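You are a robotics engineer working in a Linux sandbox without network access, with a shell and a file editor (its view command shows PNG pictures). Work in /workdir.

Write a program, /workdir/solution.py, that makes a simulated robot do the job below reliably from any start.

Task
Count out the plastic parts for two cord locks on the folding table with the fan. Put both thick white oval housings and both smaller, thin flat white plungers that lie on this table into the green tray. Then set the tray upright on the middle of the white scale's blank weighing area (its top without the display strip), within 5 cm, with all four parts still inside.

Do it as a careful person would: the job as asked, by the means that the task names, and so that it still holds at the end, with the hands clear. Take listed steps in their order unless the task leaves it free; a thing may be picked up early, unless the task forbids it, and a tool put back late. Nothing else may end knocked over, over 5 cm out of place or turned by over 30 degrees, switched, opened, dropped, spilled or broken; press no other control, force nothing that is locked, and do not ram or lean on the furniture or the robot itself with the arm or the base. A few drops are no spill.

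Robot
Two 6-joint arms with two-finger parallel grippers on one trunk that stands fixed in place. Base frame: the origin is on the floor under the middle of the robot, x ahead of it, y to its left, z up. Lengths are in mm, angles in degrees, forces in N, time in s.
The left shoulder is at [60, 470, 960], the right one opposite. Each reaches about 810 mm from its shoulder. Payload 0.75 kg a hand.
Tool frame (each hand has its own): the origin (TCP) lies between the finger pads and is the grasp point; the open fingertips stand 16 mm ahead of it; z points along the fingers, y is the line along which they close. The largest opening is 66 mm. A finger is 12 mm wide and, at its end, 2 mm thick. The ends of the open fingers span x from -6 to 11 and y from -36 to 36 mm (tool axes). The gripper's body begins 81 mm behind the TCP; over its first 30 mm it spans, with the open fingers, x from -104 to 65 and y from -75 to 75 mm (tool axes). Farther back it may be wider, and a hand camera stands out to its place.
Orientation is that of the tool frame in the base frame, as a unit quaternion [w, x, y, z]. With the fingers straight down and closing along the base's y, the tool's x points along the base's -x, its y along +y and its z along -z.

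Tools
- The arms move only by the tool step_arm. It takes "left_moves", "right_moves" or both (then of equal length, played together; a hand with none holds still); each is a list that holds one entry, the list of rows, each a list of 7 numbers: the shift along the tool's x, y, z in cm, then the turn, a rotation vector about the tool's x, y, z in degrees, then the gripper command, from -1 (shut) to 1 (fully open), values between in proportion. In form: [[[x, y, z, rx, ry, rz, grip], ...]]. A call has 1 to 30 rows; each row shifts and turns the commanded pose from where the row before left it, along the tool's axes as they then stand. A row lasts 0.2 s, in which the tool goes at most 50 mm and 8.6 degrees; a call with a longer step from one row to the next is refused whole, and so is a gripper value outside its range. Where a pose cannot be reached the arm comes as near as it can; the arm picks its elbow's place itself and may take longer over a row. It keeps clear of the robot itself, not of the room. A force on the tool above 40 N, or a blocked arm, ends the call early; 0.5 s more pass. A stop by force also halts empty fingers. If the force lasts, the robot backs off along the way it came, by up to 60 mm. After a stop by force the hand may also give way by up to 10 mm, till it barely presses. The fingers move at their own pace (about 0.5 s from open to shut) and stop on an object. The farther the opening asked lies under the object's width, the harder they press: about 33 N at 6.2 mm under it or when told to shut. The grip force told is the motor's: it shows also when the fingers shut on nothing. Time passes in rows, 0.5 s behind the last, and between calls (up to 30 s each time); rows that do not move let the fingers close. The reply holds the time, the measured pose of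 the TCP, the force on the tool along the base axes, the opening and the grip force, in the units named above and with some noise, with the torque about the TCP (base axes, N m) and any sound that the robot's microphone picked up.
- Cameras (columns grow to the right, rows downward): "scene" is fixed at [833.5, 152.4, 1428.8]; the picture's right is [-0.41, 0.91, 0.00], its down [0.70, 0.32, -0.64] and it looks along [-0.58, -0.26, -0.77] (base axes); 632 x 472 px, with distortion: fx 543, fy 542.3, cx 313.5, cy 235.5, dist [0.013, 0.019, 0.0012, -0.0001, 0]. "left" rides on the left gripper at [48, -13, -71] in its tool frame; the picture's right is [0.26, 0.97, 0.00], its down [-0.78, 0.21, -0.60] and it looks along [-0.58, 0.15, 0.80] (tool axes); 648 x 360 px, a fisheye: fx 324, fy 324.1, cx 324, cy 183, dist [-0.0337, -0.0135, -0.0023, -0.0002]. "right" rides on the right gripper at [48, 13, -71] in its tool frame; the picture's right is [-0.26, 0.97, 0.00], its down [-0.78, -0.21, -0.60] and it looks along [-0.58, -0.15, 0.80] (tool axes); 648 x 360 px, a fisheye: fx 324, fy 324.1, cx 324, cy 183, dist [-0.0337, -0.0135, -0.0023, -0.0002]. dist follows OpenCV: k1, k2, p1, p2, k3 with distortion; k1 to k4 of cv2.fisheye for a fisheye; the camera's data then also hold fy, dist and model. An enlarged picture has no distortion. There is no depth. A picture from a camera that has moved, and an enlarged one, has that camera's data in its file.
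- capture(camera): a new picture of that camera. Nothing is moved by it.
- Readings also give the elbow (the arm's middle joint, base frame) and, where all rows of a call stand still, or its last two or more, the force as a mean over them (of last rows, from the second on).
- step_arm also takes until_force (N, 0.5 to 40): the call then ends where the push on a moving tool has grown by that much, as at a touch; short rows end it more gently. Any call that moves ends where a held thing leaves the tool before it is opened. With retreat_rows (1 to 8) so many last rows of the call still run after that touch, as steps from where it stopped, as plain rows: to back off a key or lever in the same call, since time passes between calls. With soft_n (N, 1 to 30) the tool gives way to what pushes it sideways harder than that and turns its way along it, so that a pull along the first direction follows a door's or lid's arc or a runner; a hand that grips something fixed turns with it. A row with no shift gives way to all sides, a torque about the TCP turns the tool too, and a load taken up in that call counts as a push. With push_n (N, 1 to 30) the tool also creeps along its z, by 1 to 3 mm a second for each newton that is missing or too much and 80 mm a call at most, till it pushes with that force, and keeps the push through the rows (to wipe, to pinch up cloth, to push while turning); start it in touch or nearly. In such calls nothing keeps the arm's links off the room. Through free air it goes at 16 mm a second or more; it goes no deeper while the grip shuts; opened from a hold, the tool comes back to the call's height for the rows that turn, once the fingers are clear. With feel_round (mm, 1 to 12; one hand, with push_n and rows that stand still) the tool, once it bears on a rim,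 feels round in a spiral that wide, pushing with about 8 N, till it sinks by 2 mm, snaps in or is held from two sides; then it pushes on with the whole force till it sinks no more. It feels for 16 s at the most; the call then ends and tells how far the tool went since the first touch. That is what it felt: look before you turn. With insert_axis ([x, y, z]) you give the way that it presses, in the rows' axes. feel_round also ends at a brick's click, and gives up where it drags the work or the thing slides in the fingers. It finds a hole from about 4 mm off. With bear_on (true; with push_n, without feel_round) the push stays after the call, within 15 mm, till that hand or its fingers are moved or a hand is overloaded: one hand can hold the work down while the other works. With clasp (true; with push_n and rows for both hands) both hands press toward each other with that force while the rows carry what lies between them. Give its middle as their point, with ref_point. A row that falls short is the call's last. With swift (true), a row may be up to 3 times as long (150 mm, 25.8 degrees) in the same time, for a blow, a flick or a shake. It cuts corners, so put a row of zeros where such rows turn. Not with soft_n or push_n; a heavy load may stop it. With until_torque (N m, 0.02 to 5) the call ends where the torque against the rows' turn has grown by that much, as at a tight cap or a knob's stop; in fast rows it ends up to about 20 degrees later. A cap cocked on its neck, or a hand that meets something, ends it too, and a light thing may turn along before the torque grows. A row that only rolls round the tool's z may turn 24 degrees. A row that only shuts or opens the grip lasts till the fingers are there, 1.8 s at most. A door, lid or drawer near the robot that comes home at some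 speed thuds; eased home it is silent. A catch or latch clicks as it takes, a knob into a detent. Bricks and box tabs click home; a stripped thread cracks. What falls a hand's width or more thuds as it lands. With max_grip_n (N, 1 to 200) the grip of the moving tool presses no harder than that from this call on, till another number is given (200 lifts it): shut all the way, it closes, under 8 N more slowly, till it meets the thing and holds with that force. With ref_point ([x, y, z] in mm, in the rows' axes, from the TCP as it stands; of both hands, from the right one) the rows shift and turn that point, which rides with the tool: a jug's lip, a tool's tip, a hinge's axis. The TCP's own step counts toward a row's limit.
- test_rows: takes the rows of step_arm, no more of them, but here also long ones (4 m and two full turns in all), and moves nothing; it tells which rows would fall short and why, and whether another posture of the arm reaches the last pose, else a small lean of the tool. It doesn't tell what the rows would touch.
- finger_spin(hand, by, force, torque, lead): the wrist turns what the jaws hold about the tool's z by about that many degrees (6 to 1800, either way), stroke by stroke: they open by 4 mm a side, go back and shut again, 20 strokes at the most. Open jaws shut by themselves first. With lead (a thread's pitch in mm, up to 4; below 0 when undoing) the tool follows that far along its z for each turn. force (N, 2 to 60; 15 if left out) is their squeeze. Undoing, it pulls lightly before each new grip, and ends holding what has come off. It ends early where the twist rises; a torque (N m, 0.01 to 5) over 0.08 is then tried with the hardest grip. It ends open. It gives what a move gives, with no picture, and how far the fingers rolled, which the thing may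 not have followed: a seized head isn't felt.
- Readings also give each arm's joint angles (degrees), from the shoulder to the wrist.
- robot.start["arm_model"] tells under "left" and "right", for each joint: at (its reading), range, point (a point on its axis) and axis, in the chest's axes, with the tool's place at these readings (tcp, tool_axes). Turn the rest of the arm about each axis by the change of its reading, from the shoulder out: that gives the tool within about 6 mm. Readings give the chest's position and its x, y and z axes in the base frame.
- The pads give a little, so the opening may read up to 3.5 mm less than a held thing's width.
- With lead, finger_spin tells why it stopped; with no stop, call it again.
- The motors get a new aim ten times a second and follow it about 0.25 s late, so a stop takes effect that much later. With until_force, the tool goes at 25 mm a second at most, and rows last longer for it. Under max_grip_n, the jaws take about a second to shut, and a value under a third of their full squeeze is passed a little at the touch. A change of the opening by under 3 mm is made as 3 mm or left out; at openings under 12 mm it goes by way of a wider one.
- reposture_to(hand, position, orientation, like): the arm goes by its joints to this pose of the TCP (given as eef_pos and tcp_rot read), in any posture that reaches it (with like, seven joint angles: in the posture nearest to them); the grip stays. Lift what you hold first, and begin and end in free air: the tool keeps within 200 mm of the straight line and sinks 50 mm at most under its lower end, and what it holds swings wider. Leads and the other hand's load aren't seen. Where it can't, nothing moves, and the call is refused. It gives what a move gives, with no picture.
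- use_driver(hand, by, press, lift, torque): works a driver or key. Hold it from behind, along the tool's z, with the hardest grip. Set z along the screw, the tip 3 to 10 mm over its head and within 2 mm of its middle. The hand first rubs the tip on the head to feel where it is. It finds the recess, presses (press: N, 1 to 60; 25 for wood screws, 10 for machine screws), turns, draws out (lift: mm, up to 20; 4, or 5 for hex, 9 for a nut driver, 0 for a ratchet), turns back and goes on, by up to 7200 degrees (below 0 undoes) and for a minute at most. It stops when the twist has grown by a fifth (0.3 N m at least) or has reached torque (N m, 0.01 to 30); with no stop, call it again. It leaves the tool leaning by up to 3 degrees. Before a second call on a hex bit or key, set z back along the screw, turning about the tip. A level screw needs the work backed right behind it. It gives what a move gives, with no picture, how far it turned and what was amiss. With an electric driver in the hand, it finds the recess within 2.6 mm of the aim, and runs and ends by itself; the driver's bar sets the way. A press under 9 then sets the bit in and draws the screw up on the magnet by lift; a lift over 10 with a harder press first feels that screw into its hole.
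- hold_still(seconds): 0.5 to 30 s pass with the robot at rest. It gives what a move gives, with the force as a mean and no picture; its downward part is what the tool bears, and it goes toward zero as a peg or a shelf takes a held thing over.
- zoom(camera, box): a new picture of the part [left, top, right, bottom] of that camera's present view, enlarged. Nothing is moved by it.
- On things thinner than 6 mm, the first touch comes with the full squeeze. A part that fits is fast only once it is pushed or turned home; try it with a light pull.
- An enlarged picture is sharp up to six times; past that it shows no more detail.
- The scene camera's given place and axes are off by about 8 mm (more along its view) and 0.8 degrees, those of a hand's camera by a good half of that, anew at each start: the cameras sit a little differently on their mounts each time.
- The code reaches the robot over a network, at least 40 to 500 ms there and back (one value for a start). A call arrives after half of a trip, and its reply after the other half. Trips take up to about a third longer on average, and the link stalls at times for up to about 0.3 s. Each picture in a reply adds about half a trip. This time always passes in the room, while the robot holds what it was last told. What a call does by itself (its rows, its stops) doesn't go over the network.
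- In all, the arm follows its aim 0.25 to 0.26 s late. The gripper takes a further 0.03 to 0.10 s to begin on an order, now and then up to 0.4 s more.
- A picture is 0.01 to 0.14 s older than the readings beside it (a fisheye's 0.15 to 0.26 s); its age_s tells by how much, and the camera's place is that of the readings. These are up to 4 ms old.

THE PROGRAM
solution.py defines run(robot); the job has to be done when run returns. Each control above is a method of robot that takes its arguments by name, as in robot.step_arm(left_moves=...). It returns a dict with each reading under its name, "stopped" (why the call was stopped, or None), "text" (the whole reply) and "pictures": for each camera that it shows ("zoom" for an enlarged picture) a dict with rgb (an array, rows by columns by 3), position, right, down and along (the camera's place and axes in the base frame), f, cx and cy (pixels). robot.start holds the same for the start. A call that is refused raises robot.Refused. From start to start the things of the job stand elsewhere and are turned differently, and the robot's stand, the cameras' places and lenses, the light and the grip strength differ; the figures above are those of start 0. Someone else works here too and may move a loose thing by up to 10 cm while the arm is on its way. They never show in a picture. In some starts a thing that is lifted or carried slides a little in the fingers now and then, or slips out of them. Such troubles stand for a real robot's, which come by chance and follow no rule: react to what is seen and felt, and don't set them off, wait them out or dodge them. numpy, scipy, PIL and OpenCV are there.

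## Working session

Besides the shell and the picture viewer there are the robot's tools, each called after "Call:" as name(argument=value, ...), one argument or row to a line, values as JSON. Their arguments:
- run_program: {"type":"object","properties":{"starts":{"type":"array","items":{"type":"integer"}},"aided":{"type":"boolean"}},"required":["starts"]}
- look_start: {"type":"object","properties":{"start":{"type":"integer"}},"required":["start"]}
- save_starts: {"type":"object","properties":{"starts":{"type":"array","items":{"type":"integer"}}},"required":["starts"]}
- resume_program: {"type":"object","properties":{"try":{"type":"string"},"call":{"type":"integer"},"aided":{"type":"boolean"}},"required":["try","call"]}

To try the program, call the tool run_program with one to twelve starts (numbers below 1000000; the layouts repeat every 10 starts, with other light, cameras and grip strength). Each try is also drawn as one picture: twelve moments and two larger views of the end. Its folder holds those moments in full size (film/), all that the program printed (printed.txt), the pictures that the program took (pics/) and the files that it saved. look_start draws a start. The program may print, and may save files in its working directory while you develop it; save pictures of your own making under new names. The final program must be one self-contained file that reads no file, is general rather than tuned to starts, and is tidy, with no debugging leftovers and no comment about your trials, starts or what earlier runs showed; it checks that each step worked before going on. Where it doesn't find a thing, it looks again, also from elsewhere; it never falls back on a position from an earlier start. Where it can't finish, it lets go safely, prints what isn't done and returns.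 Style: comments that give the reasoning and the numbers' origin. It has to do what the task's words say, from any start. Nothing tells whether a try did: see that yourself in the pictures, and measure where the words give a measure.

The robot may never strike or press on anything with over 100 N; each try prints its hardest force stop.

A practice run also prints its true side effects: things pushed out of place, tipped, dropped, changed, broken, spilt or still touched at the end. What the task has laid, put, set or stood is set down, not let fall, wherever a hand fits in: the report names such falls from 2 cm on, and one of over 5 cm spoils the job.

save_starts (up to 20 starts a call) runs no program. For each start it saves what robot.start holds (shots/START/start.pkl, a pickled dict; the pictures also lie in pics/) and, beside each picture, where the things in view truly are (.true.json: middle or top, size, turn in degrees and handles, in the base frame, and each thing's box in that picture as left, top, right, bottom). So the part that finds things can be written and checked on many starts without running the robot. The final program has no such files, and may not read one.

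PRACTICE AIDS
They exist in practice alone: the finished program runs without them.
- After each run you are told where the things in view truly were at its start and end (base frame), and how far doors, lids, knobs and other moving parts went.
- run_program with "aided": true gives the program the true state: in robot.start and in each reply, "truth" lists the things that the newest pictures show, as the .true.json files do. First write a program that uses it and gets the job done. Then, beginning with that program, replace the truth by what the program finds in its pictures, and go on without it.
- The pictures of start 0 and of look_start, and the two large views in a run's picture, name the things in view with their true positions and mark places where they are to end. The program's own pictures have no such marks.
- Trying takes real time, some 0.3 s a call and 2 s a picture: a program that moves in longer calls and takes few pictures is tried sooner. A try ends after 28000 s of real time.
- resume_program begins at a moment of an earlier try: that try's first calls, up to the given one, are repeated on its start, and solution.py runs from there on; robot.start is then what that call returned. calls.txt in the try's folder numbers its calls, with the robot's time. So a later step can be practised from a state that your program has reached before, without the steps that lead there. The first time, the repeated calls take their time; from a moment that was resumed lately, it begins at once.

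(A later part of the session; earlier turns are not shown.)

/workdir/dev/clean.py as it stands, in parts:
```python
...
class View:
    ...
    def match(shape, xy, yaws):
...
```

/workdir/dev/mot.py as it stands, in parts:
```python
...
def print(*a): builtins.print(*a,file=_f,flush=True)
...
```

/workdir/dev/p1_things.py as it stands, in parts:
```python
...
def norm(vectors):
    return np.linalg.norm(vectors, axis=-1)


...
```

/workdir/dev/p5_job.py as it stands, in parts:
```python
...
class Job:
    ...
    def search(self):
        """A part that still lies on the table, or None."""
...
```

```bash
cd /workdir; sed -n 280,470p runs/009_start2/log.txt | cut -c1-230
```

```text
   cheapest -> C(4.2 right P([ 419.2 -104.8  866.1] h4 t20)   st476)
   move left P([265.1 289.7 933.1] h-65 t20) err [-0.9  0.5  0.3] F [ 8.2 -3.6  3.9] via P([265.6 289.8 935.7] h-70 t21)
   move right P([ 419.2 -104.8  866.1] h4 t20) err [0.3 2.3 1.5] F [-3.1 -3.5 -1.3] via P([ 408.8 -133.8  855.8] h22 t10)
   find_parts pic77 -> []
   find_parts pic78 -> []
   find_parts pic79 -> []
   cheapest -> C(0.0 right P([335.6 -80.2 910.1] h52 t0)   st511)
   move left P([265.1 289.7 933.1] h-75 t20) err [ 0.1  0.3 -3.4] F [-9.   3.4 -4.3] via P([264.7 290.  933.2] h-70 t20)
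   move right P([335.6 -80.2 910.1] h52 t0) err [ 1.4 -0.7  1.1] F [ -8.3 -12.7  -4.6] via P([377.1 -91.6 888.7] h28 t10)
   find_parts pic81 -> []
   find_parts pic82 -> []
   find_parts pic83 -> []
   find_parts pic84 -> []
   cheapest -> C(-0.9 right P([ 354.3 -225.3  922.8] h36 t10)   st460)
   move left P([265.  289.7 933.1] h-85 t20) err [ 0.6  0.3 -0.1] F [-11.    3.8  -5.9] via P([265.1 289.9 931.4] h-80 t20)
   move right P([ 354.3 -225.3  922.8] h36 t10) err [ 0.3  1.2 -2.7] F [13.4 10.9 -1.7] via P([ 345.6 -153.2  916.9] h44 t5)
   find_parts pic86 -> []
   find_parts pic87 -> []
   find_parts pic88 -> []
   find_parts pic89 -> []
   cheapest -> C(-0.9 right P([ 240.4 -373.8  922.8] h21 t10)   st302)
   move right P([ 240.4 -373.8  922.8] h21 t10) err [-0.7  0.8  3.8] F [11.3  8.   0. ] via P([ 297.5 -299.   921.4] h28 t10)
   find_parts pic91 -> []
   find_parts pic92 -> []
   find_parts pic93 -> []
   find_parts pic94 -> []
   cheapest -> C(-0.9 right P([ 245.2 -204.2  922.8] h50 t10)   st406)
   move right P([ 245.2 -204.2  922.8] h50 t10) err [-1.1 -1.6 -4.3] F [ -7.2 -12.3  -3.1] via P([ 242.3 -288.7  924.6] h35 t9)
   find_parts pic96 -> []
   find_parts pic97 -> []
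   find_parts pic98 -> []
   find_parts pic99 -> []
   cheapest -> C(-0.9 left P([237.4 150.7 919.3] h-56 t10)   st442)
   move right P([ 265.  -289.7  933.1] h85 t20) err [ 0.1 -0.7  4.4] F [11.6  6.9  1.2] via P([ 254.4 -248.1  925.3] h67 t6)
   move left P([237.4 150.7 919.3] h-56 t10) err [-0.9 -1.3 -0.7] F [-6.4 13.5 -3.1] via P([251.4 220.6 925.6] h-70 t6)
   find_parts pic101 -> []
   find_parts pic102 -> []
   find_parts pic103 -> []
   find_parts pic104 -> []
   cheapest -> C(-0.8 left P([230.4 346.5 919.3] h-27 t10)   st305)
   move left P([230.4 346.5 919.3] h-27 t10) err [ 0.1 -0.7  4.6] F [10.2 -8.8 -2.5] via P([233.4 248.  918.9] h-41 t9)
   find_parts pic106 -> []
   cheapest -> C(-0.2 right P([ 447.8 -422.6  922.8] h72 t10)   st446)
   move left P([265.  289.7 933.1] h-85 t20) err [-1.2  1.  -0.1] F [10.3 -7.6  2.7] via P([247.3 318.4 928.1] h-55 t9)
   move right P([ 447.8 -422.6  922.8] h72 t10) err [ 0.3  3.  -5.7] F [-14.9  -4.   -3.8] via P([ 356.4 -356.7  929.6] h78 t5)
   find_parts pic108 -> []
   find_parts pic109 -> []
   find_parts pic110 -> []
   find_parts pic111 -> []
   cheapest -> C(0.9 right P([ 425.8 -250.5  910.1] h64 t0)   st462)
   move left P([265.1 289.7 933.1] h-75 t20) err [ 0.2  0.7 -0.4] F [12.1 -4.4  1.4] via P([264.5 290.2 933. ] h-80 t20)
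   move right P([ 425.8 -250.5  910.1] h64 t0) err [-1.2 -2.5 -0.8] F [-12.8  -8.2   0.3] via P([ 437.  -335.1  913.5] h68 t5)
   find_parts pic113 -> []
   find_parts pic114 -> []
   find_parts pic115 -> []
   find_parts pic116 -> []
   cheapest -> C(0.0 left P([392.5 155.2 905.4] h-39 t0)   st491)
   move right P([ 265.1 -289.7  933.1] h70 t20) err [2.8 1.6 2.9] F [11.9  6.2  2.5] via P([ 344.8 -271.4  920.9] h67 t10)
   move left P([392.5 155.2 905.4] h-39 t0) err [ 0.4  1.  -6.8] F [-12.9  12.7  -2.9] via P([328.7 223.  918.8] h-57 t10)
   find_parts pic118 -> []
   find_parts pic119 -> []
   cheapest -> C(-0.9 left P([422.4 333.3 919.3] h-16 t10)   st463)
   move right P([ 265.1 -289.7  933.1] h80 t20) err [ 0.4 -1.  -2.8] F [-10.   -4.   -3.7] via P([ 266.5 -288.9  934.6] h75 t20)
   move left P([422.4 333.3 919.3] h-16 t10) err [-0.2 -0.1 -0.3] F [ 8.5 -3.9 -6. ] via P([407.5 244.8 908.9] h-27 t5)
   find_parts pic121 -> []
   find_parts pic122 -> []
   find_parts pic123 -> []
   find_parts pic124 -> []
>> next_step  call 299 t=327
>> look_into_tray  call 299 t=327
>> inspect  tray(468,-120 y-80 b0 s0.41 err[ 6 12]) 260 call 299 t=327
   cheapest -> C(0.0 right P([ 408.8 -147.4  846.8] h41 t0)   st491)
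   move left P([265.1 289.7 933.1] h-75 t20) err [-0.9 -0.2  3.6] F [11.4 -5.3  2.2] via P([343.  312.1 925.6] h-45 t9)
   move right P([ 408.8 -147.4  846.8] h41 t0) err [-2.3  1.5 -2.6] F [-13.9 -13.3  -0.2] via P([ 337.  -219.4  888.3] h60 t10)
   find_outline pic125 -> tray(468,-119 y-80 b0 s0.40 err[ 6 14])
   find_parts pic126 -> [housing(490,-86 y139 b3 s0.93 err[ 2 12]) housing(468,-104 y32 b3 s0.84 err[-6  2]!TYPE)]
>> carry_tray  call 303 t=336
>> inspect  scale(478,127 y-3 b0 s0.83 err[  8 -13]) 300 call 303 t=336
   cheapest -> C(-0.6 left P([431.3 165.5 890.8] h-69 t10)   st537)
   move right P([ 265.1 -289.7  933.1] h75 t20) err [-0.3  0.6  3.5] F [11.1  8.9 -0.5] via P([ 335.6 -218.   888.4] h58 t10)
   move left P([431.3 165.5 890.8] h-69 t10) err [ 0.4  0.3 -6.8] F [-16.7  15.8  -2.2] via P([347.7 227.7 913.2] h-72 t5)
   find_outline pic127 -> scale(478,126 y-3 b0 s0.79 err[  8 -14])
   face_scale pic127 -> scale(478,126 y177 b0 s0.79 err[  8 -14])
   find_outline pic127 -> tray(462,-149 y-82 b0 s0.34 err[  0 -16])
>> choose_tray_move  call 306 t=344
   cheapest -> C(33.6 left P([451.9 -64.4 715. ] h18 t29)  (180, 15, -1, 22, 20.0) st571)
>> watch  scale(478,126 y177 b0 s0.79 err[  8 -14]) left call 306 t=344
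   find_outline pic128 -> scale(486,152 y184 b0 s0.24 err[16 12])
   find_outline pic129 -> scale(484,168 y178 b0 s0.55 err[14 28])
>> grasp_tray  left [180 15 -1 22 20.0] call 308 t=344
   move left P([412.3 -41.8 796. ] h18 t29) err [ 0.8  3.2 -1.5] F [-10.   18.5   4. ] via P([420.7  62.8 838.6] h-28 t11)
   find_outline pic130 -> tray(466,-143 y-82 b0 s0.17 err[  2 -10])
   move left P([436.1 -77.5 748.1] h15 t29) err [ 2.6 -3.2 -0.7] F [-14.4  26.3   5.9] via P([424.6  22.  771.3] h17 t29)
   find_outline pic131 -> tray(470,-143 y-82 b0 s0.27 err[  7 -10])
   move left P([442.6 -78.9 743.7] h15 t29) err [-1.3 -0.9  1.4] F [-9.7 16.4  4.3] 
   move left P([456.3 -87.6 715. ] h15 t29) err [-1.9  2.5  0.6] F [-19.2  30.3   8.2] 
   TRUTH moved green parts tray [463.0, -133.0, 717.0] -> [469.0, -137.0, 727.0] -79.0
   grip left 0 -> 2.0 P([455.9 -86.2 716.9] h15 t30)
   move left P([455.9 -84.8 752.1] h12 t25) err [ -0.1  -1.2 -35.5] F [ 4.3 -6.4  4.6] 
   find_outline pic132 -> scale(473,168 y182 b0 s0.39 err[ 3 28])
   follow -> scale(467,126 y180 b0 s0.79 err[ -3 -14])
   TRUTH moved green parts tray [469.0, -136.0, 727.0] -> [444.0, 138.0, 738.0] -78.0
   TRUTH moved kitchen scale tare button [384.0, 85.0, 719.0] -> [371.0, 221.0, 728.0] None
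   TRUTH moved kitchen scale [470.0, 140.0, 709.0] -> [445.0, 287.0, 701.0] -78.0
   move left P([434.9 183.7 752.1] h12 t25) err [ -4.3   5.  -14. ] F [ 10.5 -11.3  -8. ] 
   find_outline pic133 -> scale(460,218 y108 b0 s0.15 err[ 14 -68])
   follow -> None
   TRUTH moved green parts tray [444.0, 138.0, 738.0] -> [448.0, 136.0, 741.0] -79.0
   TRUTH moved kitchen scale [445.0, 287.0, 701.0] -> [475.0, 283.0, 551.0] 114.0
   TRUTH moved kitchen scale tare button [371.0, 221.0, 728.0] -> [401.0, 338.0, 506.0] None
   move left P([434.9 183.7 742.1] h12 t25) err [-0.3  2.6 -1.9] F [10.5 -9.7 -6.9] 
   TRUTH moved green parts tray [450.0, 135.0, 742.0] -> [450.0, 136.0, 737.0] -78.0
   TRUTH moved green parts tray [450.0, 136.0, 737.0] -> [448.0, 135.0, 734.0] -78.0
   TRUTH moved green parts tray [450.0, 134.0, 729.0] -> [450.0, 133.0, 726.0] -78.0
   TRUTH moved green parts tray [451.0, 133.0, 722.0] -> [450.0, 134.0, 719.0] -78.0
   touch left [740.2, 740.8, 735.5, 733.0, 731.5, 729.8, 728.5, 725.5, 723.4, 722.3, 722.6, 720.2, 717.7, 716.4, 715.1, 715.1, 715.1] xyerr [ 1.  -1.3] z 715.2 F [-7.1  5.4  9.5]
   grip left 14 -> 13.7 P([436.1 183.6 713.1] h12 t25)
   grip left 28 -> 27.7 P([436.  183.2 713. ] h12 t25)
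   move left P([416.8 189.9 756.4] h12 t25) err [ 0.5  0.9 -1.3] F [  9.8  -8.6 -10.3] 
>> next_step  call 340 t=383
   move left P([417.2 190.8 778. ] h12 t25) err [-2.   0.7 -0.6] F [ 5.  -3.9 -9.5] 
>> look_into_tray  call 342 t=386
>> inspect  tray(449,126 y-82 b18 s0.27 err[-2 -8]) 260 call 342 t=386
   cheapest -> C(-0.9 left P([402.6 135.2 870.9] h-42 t10)   st536)
   move left P([402.6 135.2 870.9] h-42 t10) err [ 1.   0.1 -1.2] F [-16.3  16.6  -2.5] via P([408.2 163.5 823.5] h-16 t8)
   find_outline pic134 -> tray(448,118 y-81 b18 s0.72 err[ -4 -15])
   find_outline pic134 -> scale(596,254 y172 b0 s-0.07 err[121 -28])
   find_outline pic134 -> tray(448,118 y-81 b18 s0.72 err[ -4 -15])
   find_parts pic135 -> [plunger(460,142 y339 b21 s0.90 err[-3  6]) plunger(462,122 y165 b21 s0.90 err[ -2 -14]) housing(474,152 y131 b21 s0.90 err[13 -7]!TYPE) housing(440,157 y96 b21 s0.82 err[  0 -16])]
   move left P([265.2 289.8 933.1] h-55 t20) err [-0.1  1.4  5. ] F [ 9.  -9.   1.8] via P([334.3 212.7 900.9] h-48 t5)
```

```bash
cd /workdir/dev; cat off.py; cat mont.py; ls ../runs/009_start2/pics | sed -n 250,275p; cat summ.py; cat mock.py
```

```text
import json,glob,sys,os,time
exec(''.join(open(f'/workdir/dev/{n}.py').read() for n in('p1_things','p2_vision','p3_arm','p4_plan','p5_job')))
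from mont import mont
from geo import truth
np.set_printoptions(precision=1,suppress=True,linewidth=200)
def pics(run):
    d=glob.glob(f'/workdir/runs/{run}')[0]
    return sorted([f for f in glob.glob(d+'/pics/*.png') if not os.path.basename(f).startswith('000_')],key=lambda f:int(os.path.basename(f).split('_')[0]))
def load(f):
    j=json.load(open(f[:-4]+'.json'));j['rgb']=cv2.imread(f)[:,:,::-1];return View(j)
import sys,cv2,numpy as np
def mont(files,out,cols=3,w=640,label=True):
    ims=[]
    for f in files:
        im=cv2.imread(f) if isinstance(f,str) else f
        s=w/im.shape[1]
        im=cv2.resize(im,(w,int(round(im.shape[0]*s))),interpolation=cv2.INTER_AREA if s<1 else cv2.INTER_CUBIC)
        if label and isinstance(f,str): cv2.putText(im,f.split('/')[-1][:-4],(5,16),0,.5,(255,0,255),1)
        ims.append(im)
    rows=[]
    for i in range(0,len(ims),cols):
        r=ims[i:i+cols];h=max(a.shape[0] for a in r)
        r=[np.pad(a,((0,h-a.shape[0]),(0,0),(0,0))) for a in r]
        while len(r)<cols: r.append(np.zeros((h,w,3),np.uint8))
        rows.append(np.hstack(r))
    cv2.imwrite(out,np.vstack(rows))
if __name__=='__main__':
    mont(sys.argv[4:],sys.argv[1],int(sys.argv[2]),int(sys.argv[3]))
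327_zoom.png
328_zoom.json
328_zoom.png
329_zoom.json
329_zoom.png
332_right.json
332_right.png
333_zoom.json
333_zoom.png
337_left.json
337_left.png
338_right.json
338_right.png
339_scene.json
339_scene.png
341_left.json
341_left.png
343_left.json
343_left.png
348_scene.json
348_scene.png
350_scene.json
350_scene.png
376_left.json
376_left.png
377_zoom.json
import sys,glob,re
for d in sorted(glob.glob('/workdir/runs/*')):
    n=int(d.split('/')[-1].split('_')[0])
    if not(int(sys.argv[1])<=n<=int(sys.argv[-1])): continue
    try: L=open(d+'/log.txt').read().split('\n')
    except FileNotFoundError: continue
    print('==',d.split('/')[-1],'rounds',sum('>> next_step' in l for l in L),'fetch',sum('>> fetch' in l for l in L),'carry',sum('>> carry' in l for l in L),'survey',sum('>> survey' in l for l in L),'maxcost',max([float(x) for l in L for x in re.findall(r'cheapest.*-> C\(([-\d.]+)',l)] or [0]))
    for i,l in enumerate(L):
        if l.startswith('!!') or 'Traceback' in l or ('follow' in l and 'None' not in l): print('  ',i+1,l[:190])
import sys,io,contextlib,traceback,os,time
os.environ['OMP_NUM_THREADS']='1';os.environ['OPENBLAS_NUM_THREADS']='1'
HOOK='hook' in sys.argv
exec(open('/workdir/dev/clean.py').read())
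from geo import truth
SAG=SAG*1e-3;FRICTION=FRICTION*1e-3
W=None
class World:
    class Refused(Exception): pass
    def __init__(s,seed,trouble):
        g=s.g=np.random.default_rng(seed);s.ev=[];s.trouble=trouble
        if seed<10:
            T=truth(seed);f=lambda n:[t for t in T if t['name']==n and 'centre' in t]
            s.scale=Thing(SCALE,np.array(f('kitchen scale')[0]['centre'][:2]));t=f('green parts tray')[0];s.tray=Thing(TRAY,np.array(t['centre'][:2]),t['yaw'])
            s.parts=[]
            for sh in(HOUSING,PLUNGER):
                for t in f('cord lock '+sh.name):
                    if all(norm(p.xy-t['centre'][:2])>5 for p in s.parts): s.parts.append(Thing(sh,np.array(t['centre'][:2]),t['yaw']))
            s.o=s.scale.xy
        else:
            s.o=np.array([g.choice([420.,470,470,520]),g.choice([140.,140,190,190,240,290])]);s.scale=Thing(SCALE,s.o);s.parts=[];s.tray=None
            while 1:
                t=Thing(TRAY,s.o+[g.uniform(-80,10),g.uniform(-280,-165)],g.choice([0,90])+g.uniform(-25,25))
                if s.free(t) : s.tray=t;break
            for sh in(HOUSING,HOUSING,PLUNGER,PLUNGER):
                while 1:
                    t=Thing(sh,np.array([g.uniform(255,530),g.uniform(-380,200)]),g.uniform(0,360))
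                    if s.free(t) and min(norm(t.xy-[60,470]),norm(t.xy-[60,-470]))<565: s.parts.append(t);break
        s.fan=Thing(FAN,s.o+[219,-355]);s.beaker=s.o+[-70,-640]
        s.cmd={'left':Pose(np.array([399,125,942.]),attitude(0)),'right':Pose(np.array([350,-280,930.]),attitude(0))};s.act=dict(s.cmd)
        s.w={'left':66,'right':66};s.held={};s.calls=0;s.moves=int(trouble);s.slips=int(trouble);s.worst={}
        s.start=s.read(None);s.start.update({'chest position':[0,0,960.],'arm_model':{k:{'point':[0,[60,y,0]]} for k,y in(('left',470),('right',-470))},'pictures':{k:s.pic(k) for k in s.cmd}})
    def free(s,t,me=None):
        pts=t.at(grid(0,np.array([t.shape.length,t.shape.width])/2-3,3).reshape(-1,2))
        if (pts[:,0]<s.o[0]-238+0.105*(s.o[1]-pts[:,1])).any() or (pts[:,1]>s.o[1]+135).any(): return False
        if norm(pts-s.o-[219,-355]).min()<116 or norm(pts-s.o-[-70,-640]).min()<70 or (pts[:,1]<s.o[1]-640).any(): return False
        return all(o is me or o is None or o.beside(pts).min()>(4 if o in s.parts else 14) for o in [s.tray,s.scale,*s.parts] if not(me is s.tray and o in s.parts and me.beside(o.xy)<0))
    def pic(s,k):
        if k=='scene': p,R=np.array([400,0,1500.]),FINGERS_DOWN
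        else: a=s.act[k];p,R=a.of(np.array([48,-13 if k=='left' else 13,-71])),a.R@turn(Y,-36)
        return dict(rgb=np.zeros((40,64,3),np.uint8),position=p,right=R[:,1],down=-R[:,0],along=R[:,2],f=200,cx=32,cy=20)
    def read(s,st):
        r={'stopped':st,'text':''}
        for k,a in s.act.items(): r.update({k+'_eef_pos':list(a.p),k+'_tcp_rot':list(np.roll(Rotation.from_matrix(a.R).as_quat(),1)),k+'_gripper_width':s.w[k],k+'_wrist_force':[0,0,0]})
        return r
    def capture(s,camera): return {'pictures':{camera:s.pic(camera)},'text':''}
    def zoom(s,camera,box): assert box;return {'pictures':{'zoom':s.pic(camera)},'text':''}
    def settray(s,t):
        o=s.tray;s.parts=[replace(p,xy=t.at((p.xy-o.xy)@o.axes),yaw=p.yaw+t.yaw-o.yaw) if o.beside(p.xy)<-6 else p for p in s.parts];s.tray=t
    def step_arm(s,**kw):
        (k,rows),=kw.items();k=k[:-6];rows=np.array(rows[0]);s.calls+=1;g=s.g;st=None
        if norm(rows[:,:3]).max()>5 or norm(rows[:,3:6]).max()>8.6 or len(rows)>30: s.ev.append('REFUSED');raise s.Refused('long')
        for r in rows:
            c=s.cmd[k];c=s.cmd[k]=Pose(c.of(r[:3]*10),c.R@turn(r[3:6],1));tip=c.of(TIP);h=s.held.get(k)
            gr=lambda xy:718 if s.scale.beside(xy)<0 else 700
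            floor=gr(s.tray.xy)+h[2] if h and h[0]=='tray' else s.tray.base+3 if s.tray.beside(tip)<-6 else gr(tip)
            a=s.act[k]=c.shifted(max(0,floor-tip[2])*Z);tip=a.of(TIP);want=(r[6]+1)*33
            pts=a.of(hand_points(round(s.w[k])));ot=s.act['left' if k=='right' else 'right']
            for n,d in(('fan',norm(pts-s.fan.foot-265*Z).min()-142),('beaker',np.maximum(norm(pts[:,:2]-s.beaker)-36,pts[:,2]-805).min()),('bottle',np.maximum(norm(pts[:,:2]-s.beaker-[10,-150])-50,pts[:,2]-970).min()),('bench',np.maximum(pts[:,0]-181,pts[:,2]-833).min()),('hand',norm(pts-ot.of(-80*Z)).min()-125)):
                s.worst[n]=min(s.worst.get(n,999),int(d))
                if HOOK and d<6: _log('!! NEAR',n,int(d),_s(a))
            if h:
                if h[0]=='tray': s.settray(replace(s.tray,xy=tip[:2]+h[1],base=tip[2]-h[2]))
                else: s.parts[h[0]]=replace(s.parts[h[0]],xy=tip[:2])
                slip=s.slips and g.random()<.008
                if want>s.w[k] or slip:
                    del s.held[k];s.w[k]=want
                    if h[0]=='tray': s.tray=replace(s.tray,base=gr(s.tray.xy))
                    if slip and h[0]!='tray' and -20<s.tray.beside(tip)<3:
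                        p=s.parts[h[0]];u=(p.xy-s.tray.xy)/norm(p.xy-s.tray.xy);s.parts[h[0]]=replace(p,xy=p.xy+u*(5-s.tray.beside(tip)))
                    if slip: s.slips-=1;s.ev.append('slip'+str(h[0]));st='slipped';break
            elif want<1 and s.w[k]>1:
                s.w[k]=0
                if abs(s.tray.beside(tip)+8)<12 and tip[2]<s.tray.top-5: s.held[k]=('tray',s.tray.xy-tip[:2],tip[2]-s.tray.base);s.w[k]=2
                else:
                  for i,p in enumerate(s.parts):
                    if norm(p.xy-tip[:2])<7 and tip[2]<703: s.held[k]=(i,);s.w[k]=p.shape.width if abs(wrap(bearing(a.R[:,1])-p.yaw,180))>45 else p.shape.length
            else: s.w[k]=want
            if s.moves and len(rows)>4 and g.random()<.004:
                t=[s.tray,s.scale,s.parts[g.integers(4)]][g.integers(3)]
                if (t is s.scale and s.scale.beside(s.tray.xy)>60) or (t is s.tray and t.base==700 and not(h and h[0]=='tray')) or (t in s.parts and s.tray.beside(t.xy)>0 and not h):
                    for _ in range(20):
                        n=replace(t,xy=t.xy+g.uniform(40,100)*toward(g.uniform(0,360)),yaw=t.yaw+g.uniform(-25,25))
                        if s.free(n,t):
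                            s.moves-=1;s.ev.append('moved %s %s'%(t.shape.name,np.round(n.xy)))
                            if t is s.tray: s.settray(n)
                            elif t is s.scale: s.scale=n
                            else: s.parts[s.parts.index(t)]=n
                            break
        return s.read(st)
def find_outline(view,guess,half,turning=90,apart_from=None):
    t={TRAY:W.tray,SCALE:W.scale,FAN:W.fan}[guess.shape];d=wrap(t.yaw-guess.yaw,180)
    if (abs(t.xy-guess.xy)<=half).all() and abs(d)<=turning+6: return replace(guess,xy=t.xy+W.g.normal(0,1,2),yaw=guess.yaw+d,score=.7)
    return replace(guess,score=0.)
def face_scale(view,s): return replace(s,yaw=W.scale.yaw)
def find_posts(*a): return [Thing(POST,W.beaker+d) for d in([0,0],[10,10],[-10,10])]
def find_table(views,xy): return np.minimum(xy[...,0]-(W.o[0]-248+0.105*(W.o[1]-xy[...,1])),W.o[1]+140-xy[...,1]).clip(0)
def find_specks(view): return [p.xy+W.g.normal(0,4,2) for p in W.parts if W.tray.beside(p.xy)>0 and W.scale.beside(p.xy)>0]
def find_parts(view,middle,half,base=700.,least=0): return [replace(p,base=base,score=.9,xy=p.xy+W.g.normal(0,.5,2)) for p in W.parts if (abs(p.xy-middle)<=half).all()]
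def find_mount_error(*a): return np.zeros(3),1.
View.box_round=lambda *a:[0,0,9,9]
if HOOK: os.chdir('/tmp');exec(open('/workdir/dev/hook.py').read())
def one(a):
    global W
    W=World(*a);o=io.StringIO();t=time.time();s0='scale %s tray %s'%(W.scale.xy,np.round(W.tray.xy))
    try:
        with contextlib.redirect_stdout(o): run(W)
    except Exception: return False,'%s CRASH %s'%(a,traceback.format_exc()[-500:]),W.worst
    ok=norm(W.tray.xy-W.scale.at(BLANK_MIDDLE))<30 and all(W.tray.beside(p.xy)<-9 for p in W.parts) and 'Done' in o.getvalue()
    L=Counter(l[9:] for l in o.getvalue().split('\n') if 'Setback' in l)
    return ok and min(W.worst.values())>5 and sum(L.values())<4,'%s ok=%s %s %s %s out%s %s %.0fs'%(a,ok,s0,W.ev,dict(L),[np.round(p.xy).tolist() for p in W.parts if W.tray.beside(p.xy)>-9],{k:v for k,v in W.worst.items() if v<15},time.time()-t),W.worst
if __name__=='__main__':
    from multiprocessing import Pool
    a,b,tr=map(int,sys.argv[1:4])
    with Pool(2) as P: R=P.map(one,[(i,tr) for i in range(a,b)],1)
    for ok,m,w in R:
        if not ok or 'v' in sys.argv: print(m)
    print(sum(r[0] for r in R),'of',len(R),{k:min(r[2].get(k,999) for r in R) for k in R[0][2]})
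```

```bash
cd /workdir/dev; python3 mont.py /tmp/m.png 2 800 ../runs/009_start2/pics/{337_left,333_zoom,343_left,339_scene,376_left,377_zoom}.png
```

```text
(no output)
```

View /tmp/m.png

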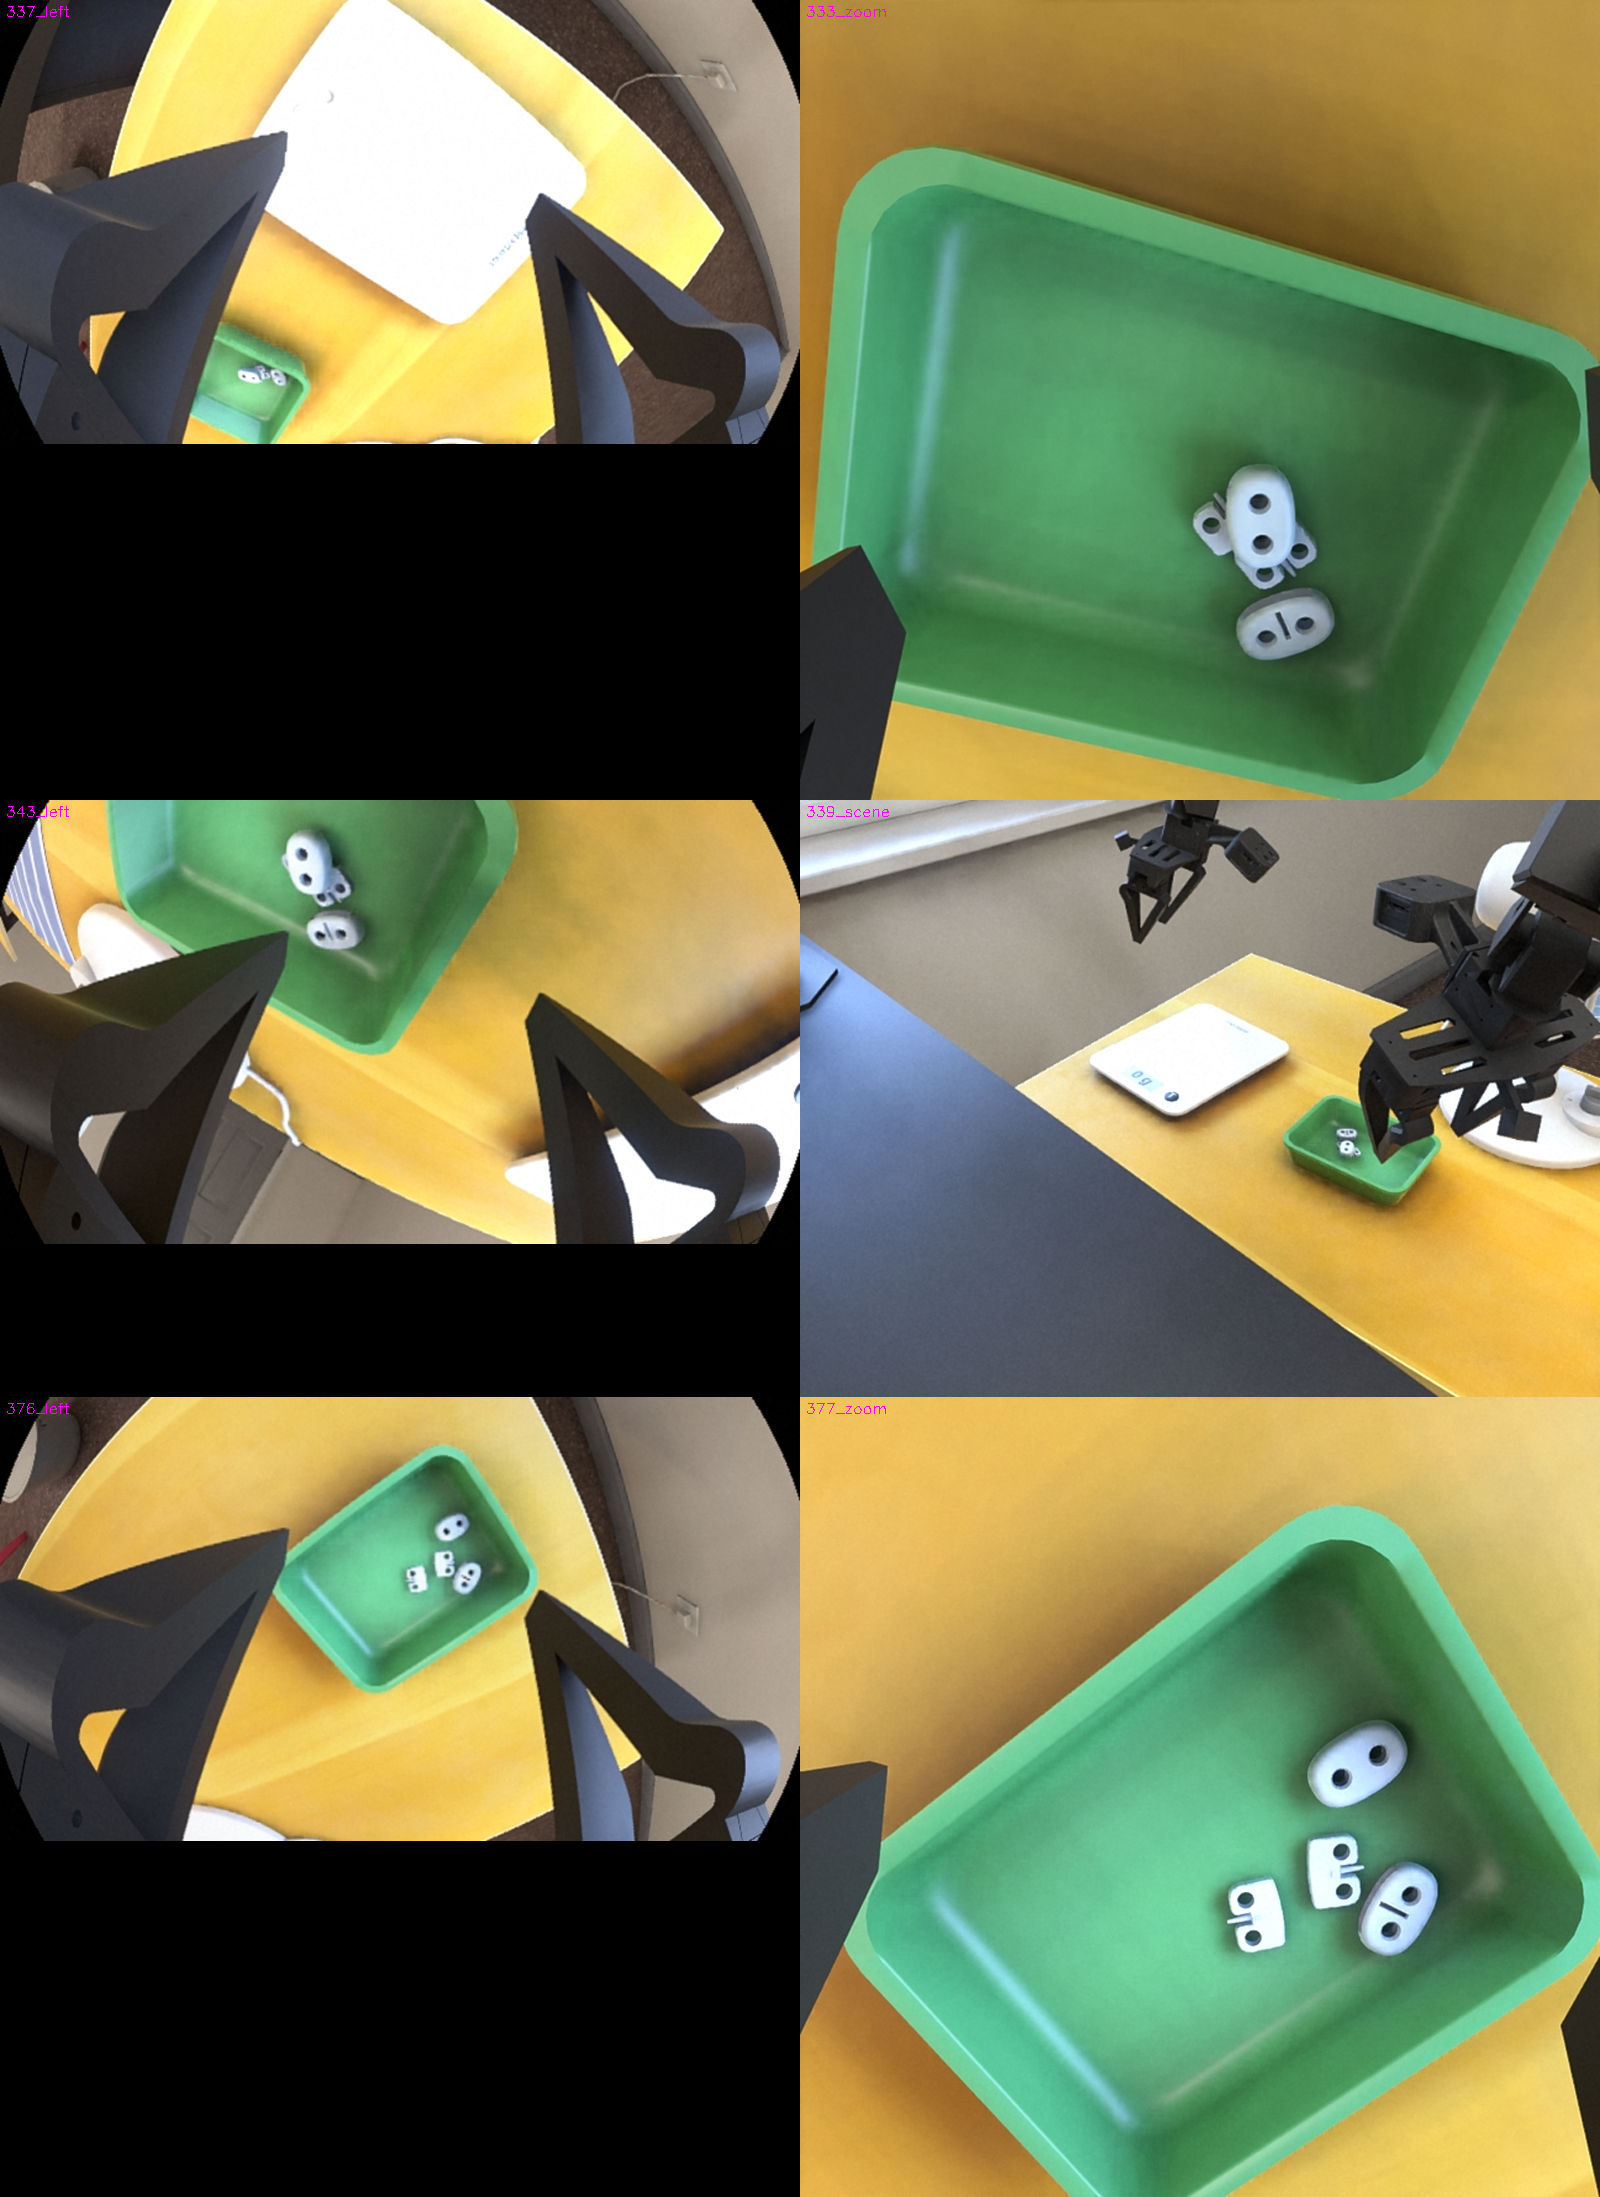

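```bash
cd /workdir/dev; cat > f1.py <<'E'
import glob,re,numpy as np
for d in sorted(glob.glob('/workdir/runs/00[5-9]*/log.txt')):
    st={};D={'left':[],'right':[]}
    for l in open(d):
        m=re.search(r'C\(\S+ (\w+) (P\(.*?\)).* st(\d+)',l)
        if m: st[m[1],m[2]]=int(m[3])
        m=re.match(r'\s+move (\w+) (P\(.*?\)) err \[(.*?)\] F \[(.*?)\]',l)
        if m and (m[1],m[2]) in st:
            s=st[m[1],m[2]];F=np.linalg.norm(np.array(m[4].split(),float))
            if s>470: D[m[1]].append((s,round(F),round(F*np.sqrt(303**2-s*s/4)/1000,1)))
    for k,v in D.items():
        if v: print(d.split('/')[-2],k,'maxtorque',max(x[2] for x in v),[(a,b) for a,b,c in sorted(v)[-4:]])
E
python3 f1.py; sed -n 205,268p ../runs/009_start2/log.txt | cut -c1-250
```

```text
007_start0 left maxtorque 3.8 [(525, 22), (525, 23), (529, 23), (542, 6)]
007_start0 right maxtorque 3.3 [(529, 22), (530, 22), (538, 22), (539, 9)]
008_start1 right maxtorque 3.6 [(491, 17), (498, 21), (522, 20)]
008_start2 right maxtorque 3.8 [(494, 21), (518, 21)]
008_start3 right maxtorque 3.8 [(490, 5), (498, 22)]
008_start4 right maxtorque 3.5 [(490, 20)]
008_start5 left maxtorque 3.7 [(526, 24), (526, 24), (526, 24), (526, 24)]
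008_start5 right maxtorque 3.3 [(533, 22), (533, 22), (533, 22), (540, 23)]
008_start6 right maxtorque 3.4 [(510, 21)]
009_start1 left maxtorque 3.2 [(511, 12), (536, 23)]
009_start1 right maxtorque 3.6 [(525, 22), (539, 9), (540, 21), (541, 7)]
009_start2 left maxtorque 3.3 [(491, 18), (536, 23), (537, 23), (542, 24)]
009_start2 right maxtorque 3.8 [(506, 9), (511, 16), (518, 20), (541, 24)]
009_start3 left maxtorque 3.0 [(540, 22), (541, 21), (543, 21), (546, 22)]
009_start3 right maxtorque 3.8 [(491, 21), (498, 22), (502, 21), (530, 25)]
009_start5 left maxtorque 3.8 [(531, 25), (536, 26), (538, 27), (540, 25)]
009_start5 right maxtorque 3.3 [(541, 22), (541, 22), (542, 9), (547, 24)]
009_start6 left maxtorque 3.4 [(506, 21), (543, 25)]
009_start6 right maxtorque 3.6 [(513, 15), (517, 14), (520, 18), (542, 23)]
   cheapest -> C(0.0 right P([ 395.8 -147.   846.8] h42 t0)   st483)
   move right P([ 395.8 -147.   846.8] h42 t0) err [3.  2.1 4. ] F [-7.4 -5.6 -4.5] via P([ 362.3 -152.5  800.8] h55 t0)
   find_outline pic53 -> tray(461,-112 y-82 b0 s0.39 err[ 5 14])
   find_parts pic54 -> [plunger(488,-122 y6 b3 s0.95 err[ 3 11]) housing(446,-116 y41 b3 s0.94 err[ 2 10]) plunger(468,-88 y311 b3 s0.94 err[ 2 11]) housing(454,-152 y161 b3 s0.91 err[ 4 10])]
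>> carry_tray  call 187 t=215
>> inspect  scale(482,112 y-2 b0 s0.87 err[ 12 -28]) 300 call 187 t=215
   cheapest -> C(0.0 left P([462.2 168.8 890.8] h-100 t10)   st542)
   move right P([ 265.1 -289.7  933.1] h70 t20) err [0.3 1.1 2.9] F [ 9.2  8.6 -0.8] via P([ 331.8 -217.5  891.7] h56 t10)
   move left P([462.2 168.8 890.8] h-100 t10) err [-0.6 -1.4 -2. ] F [-17.9  16.1  -2.9] via P([363.8 229.  909.8] h-88 t6)
   find_outline pic55 -> scale(478,127 y-3 b0 s0.83 err[  8 -13])
   face_scale pic55 -> scale(478,127 y-3 b0 s0.83 err[  8 -13])
   find_outline pic55 -> tray(444,-140 y-88 b0 s0.39 err[-12 -15])
>> choose_tray_move  call 190 t=223
   cheapest -> C(18.9 left P([447.3 -56.1 715. ] h15 t29)  (180, 15, -1, 22, 20.0) st560)
>> watch  scale(478,127 y-3 b0 s0.83 err[  8 -13]) left call 190 t=223
   move right P([ 265.1 -289.7  933.1] h75 t20) err [-1.1 -0.8 -2.5] F [-8.8 -3.7 -3.7] via P([ 265.2 -289.2  934.6] h72 t20)
   find_outline pic56 -> scale(484,152 y4 b0 s0.27 err[14 12])
   find_outline pic57 -> scale(484,168 y-2 b0 s0.55 err[14 28])
>> grasp_tray  left [180 15 -1 22 20.0] call 193 t=225
   move left P([408.9 -31.4 796. ] h15 t29) err [-0.   4.3 -2.6] F [-8.6 16.8  4.2] via P([433.5  69.8 841.1] h-45 t14)
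   find_outline pic58 -> tray(458,-136 y-84 b0 s0.18 err[  2 -10])
   move left P([430.3 -69.3 748.1] h14 t29) err [ 0.2 -1.2  0.2] F [-14.   22.4   4.9] via P([419.6 -48.2 770.7] h14 t29)
   find_outline pic59 -> tray(461,-136 y-86 b0 s0.29 err[  5 -10])
   move left P([437.  -70.  743.7] h12 t29) err [ 0.8 -0.3  0. ] F [-7.5 10.6  4.8] 
   move left P([450.2 -79.5 715. ] h12 t29) err [-1.9 -1.1 -1.1] F [-16.9  26.3   6.7] 
   TRUTH moved green parts tray [456.0, -125.0, 717.0] -> [461.0, -130.0, 727.0] -82.0
   grip left 0 -> 2.0 P([449.2 -80.5 713.5] h12 t29)
!! STOP/SOUND call 201 stopped in row 6 (left hand): the force on the tool passed its limit at 40 N (the readings are from after the stop); the commanded pose is now the measured one []
   TRUTH moved green parts tray [461.0, -130.0, 727.0] -> [462.0, -130.0, 769.0] -82.0
!! SETBACK stopped in row 6 (left hand): the force on the tool passed its limit at 40 N (the readings are from after the stop); the commanded pose is now the measured one
>> next_step  call 201 t=240
   TRUTH moved green parts tray [462.0, -130.0, 769.0] -> [461.0, -129.0, 765.0] -82.0
!! STOP/SOUND call 203 stopped in row 1 (left hand): the force on the tool passed its limit at 40 N (the readings are from after the stop); the commanded pose is now the measured one []
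   TRUTH moved green parts tray [461.0, -129.0, 765.0] -> [462.0, -132.0, 776.0] -82.0
!! SETBACK stopped in row 1 (left hand): the force on the tool passed its limit at 40 N (the readings are from after the stop); the commanded pose is now the measured one
   touch left [762.9, 759.3] xyerr [ 0.6 -2. ] z 769.2 F [-17.   26.9   1.8]
>> next_step  call 203 t=242
   TRUTH moved green parts tray [462.0, -132.0, 776.0] -> [462.0, -131.0, 767.0] -82.0
!! STOP/SOUND call 205 stopped in row 1 (left hand): the force on the tool passed its limit at 40 N (the readings are from after the stop); the commanded pose is now the measured one []
   TRUTH moved green parts tray [462.0, -131.0, 767.0] -> [464.0, -133.0, 774.0] -82.0
!! SETBACK stopped in row 1 (left hand): the force on the tool passed its limit at 40 N (the readings are from after the stop); the commanded pose is now the measured one
   touch left [769.2, 760.4] xyerr [ 2.  -1.5] z 767.4 F [ 12.1 -19.6  -1.5]
>> next_step  call 205 t=244
   TRUTH moved green parts tray [464.0, -133.0, 774.0] -> [463.0, -132.0, 770.0] -82.0
   TRUTH moved green parts tray [463.0, -132.0, 770.0] -> [466.0, -135.0, 780.0] -82.0
   TRUTH moved green parts tray [466.0, -135.0, 780.0] -> [464.0, -132.0, 770.0] -82.0
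   touch left [767.4, 763.5, 772.6, 763.7] xyerr [-1.2  1.2] z 763.7 F [ 14.5 -24.5  -5.5]
!! STOP/SOUND call 210 stopped in row 2 (left hand): the force on the tool passed its limit at 40 N (the readings are from after the stop); the commanded pose is now the measured one []
   TRUTH moved green parts tray [463.0, -132.0, 770.0] -> [463.0, -133.0, 717.0] -82.0
!! SETBACK stopped in row 2 (left hand): the force on the tool passed its limit at 40 N (the readings are from after the stop); the commanded pose is now the measured one
>> next_step  call 210 t=248
   move left P([451.2 -77.8 760. ] h10 t26) err [-1.   2.5 -5.9] F [ 0.   0.4 -7.9] 
!! STOP/SOUND call 212 stopped in row 3 (left hand): the force on the tool passed its limit at 40 N (the readings are from after the stop); the commanded pose is now the measured one []
!! SETBACK stopped in row 3 (left hand): the force on the tool passed its limit at 40 N (the readings are from after the stop); the commanded pose is now the measured one
>> next_step  call 212 t=250
   move left P([450.7 -76.7 760. ] h10 t26) err [-0.4  1.  -1.2] F [-0.7  1.6 -6.5] 
>> look_into_tray  call 213 t=251
>> inspect  tray(461,-136 y-86 b0 s0.29 err[-2 -2]) 260 call 213 t=251
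   cheapest -> C(0.0 right P([ 401.  -161.6  846.8] h40 t0)   st476)
   move left P([265.1 289.7 933.1] h-75 t20) err [1.1 0.2 5.3] F [10.7 -8.8  0. ] via P([356.6 107.8 845.8] h-33 t20)
   move right P([ 401.  -161.6  846.8] h40 t0) err [-2.1 -1.  -0.8] F [-12.8 -12.   -0.5] via P([ 332.3 -226.3  888.5] h57 t10)
   find_outline pic60 -> tray(468,-120 y-80 b0 s0.41 err[ 6 12])
   find_parts pic61 -> [housing(490,-85 y139 b3 s0.94 err[ 2 12]) housing(468,-103 y30 b3 s0.83 err[-6  3]!TYPE)]
>> search  call 217 t=260
```

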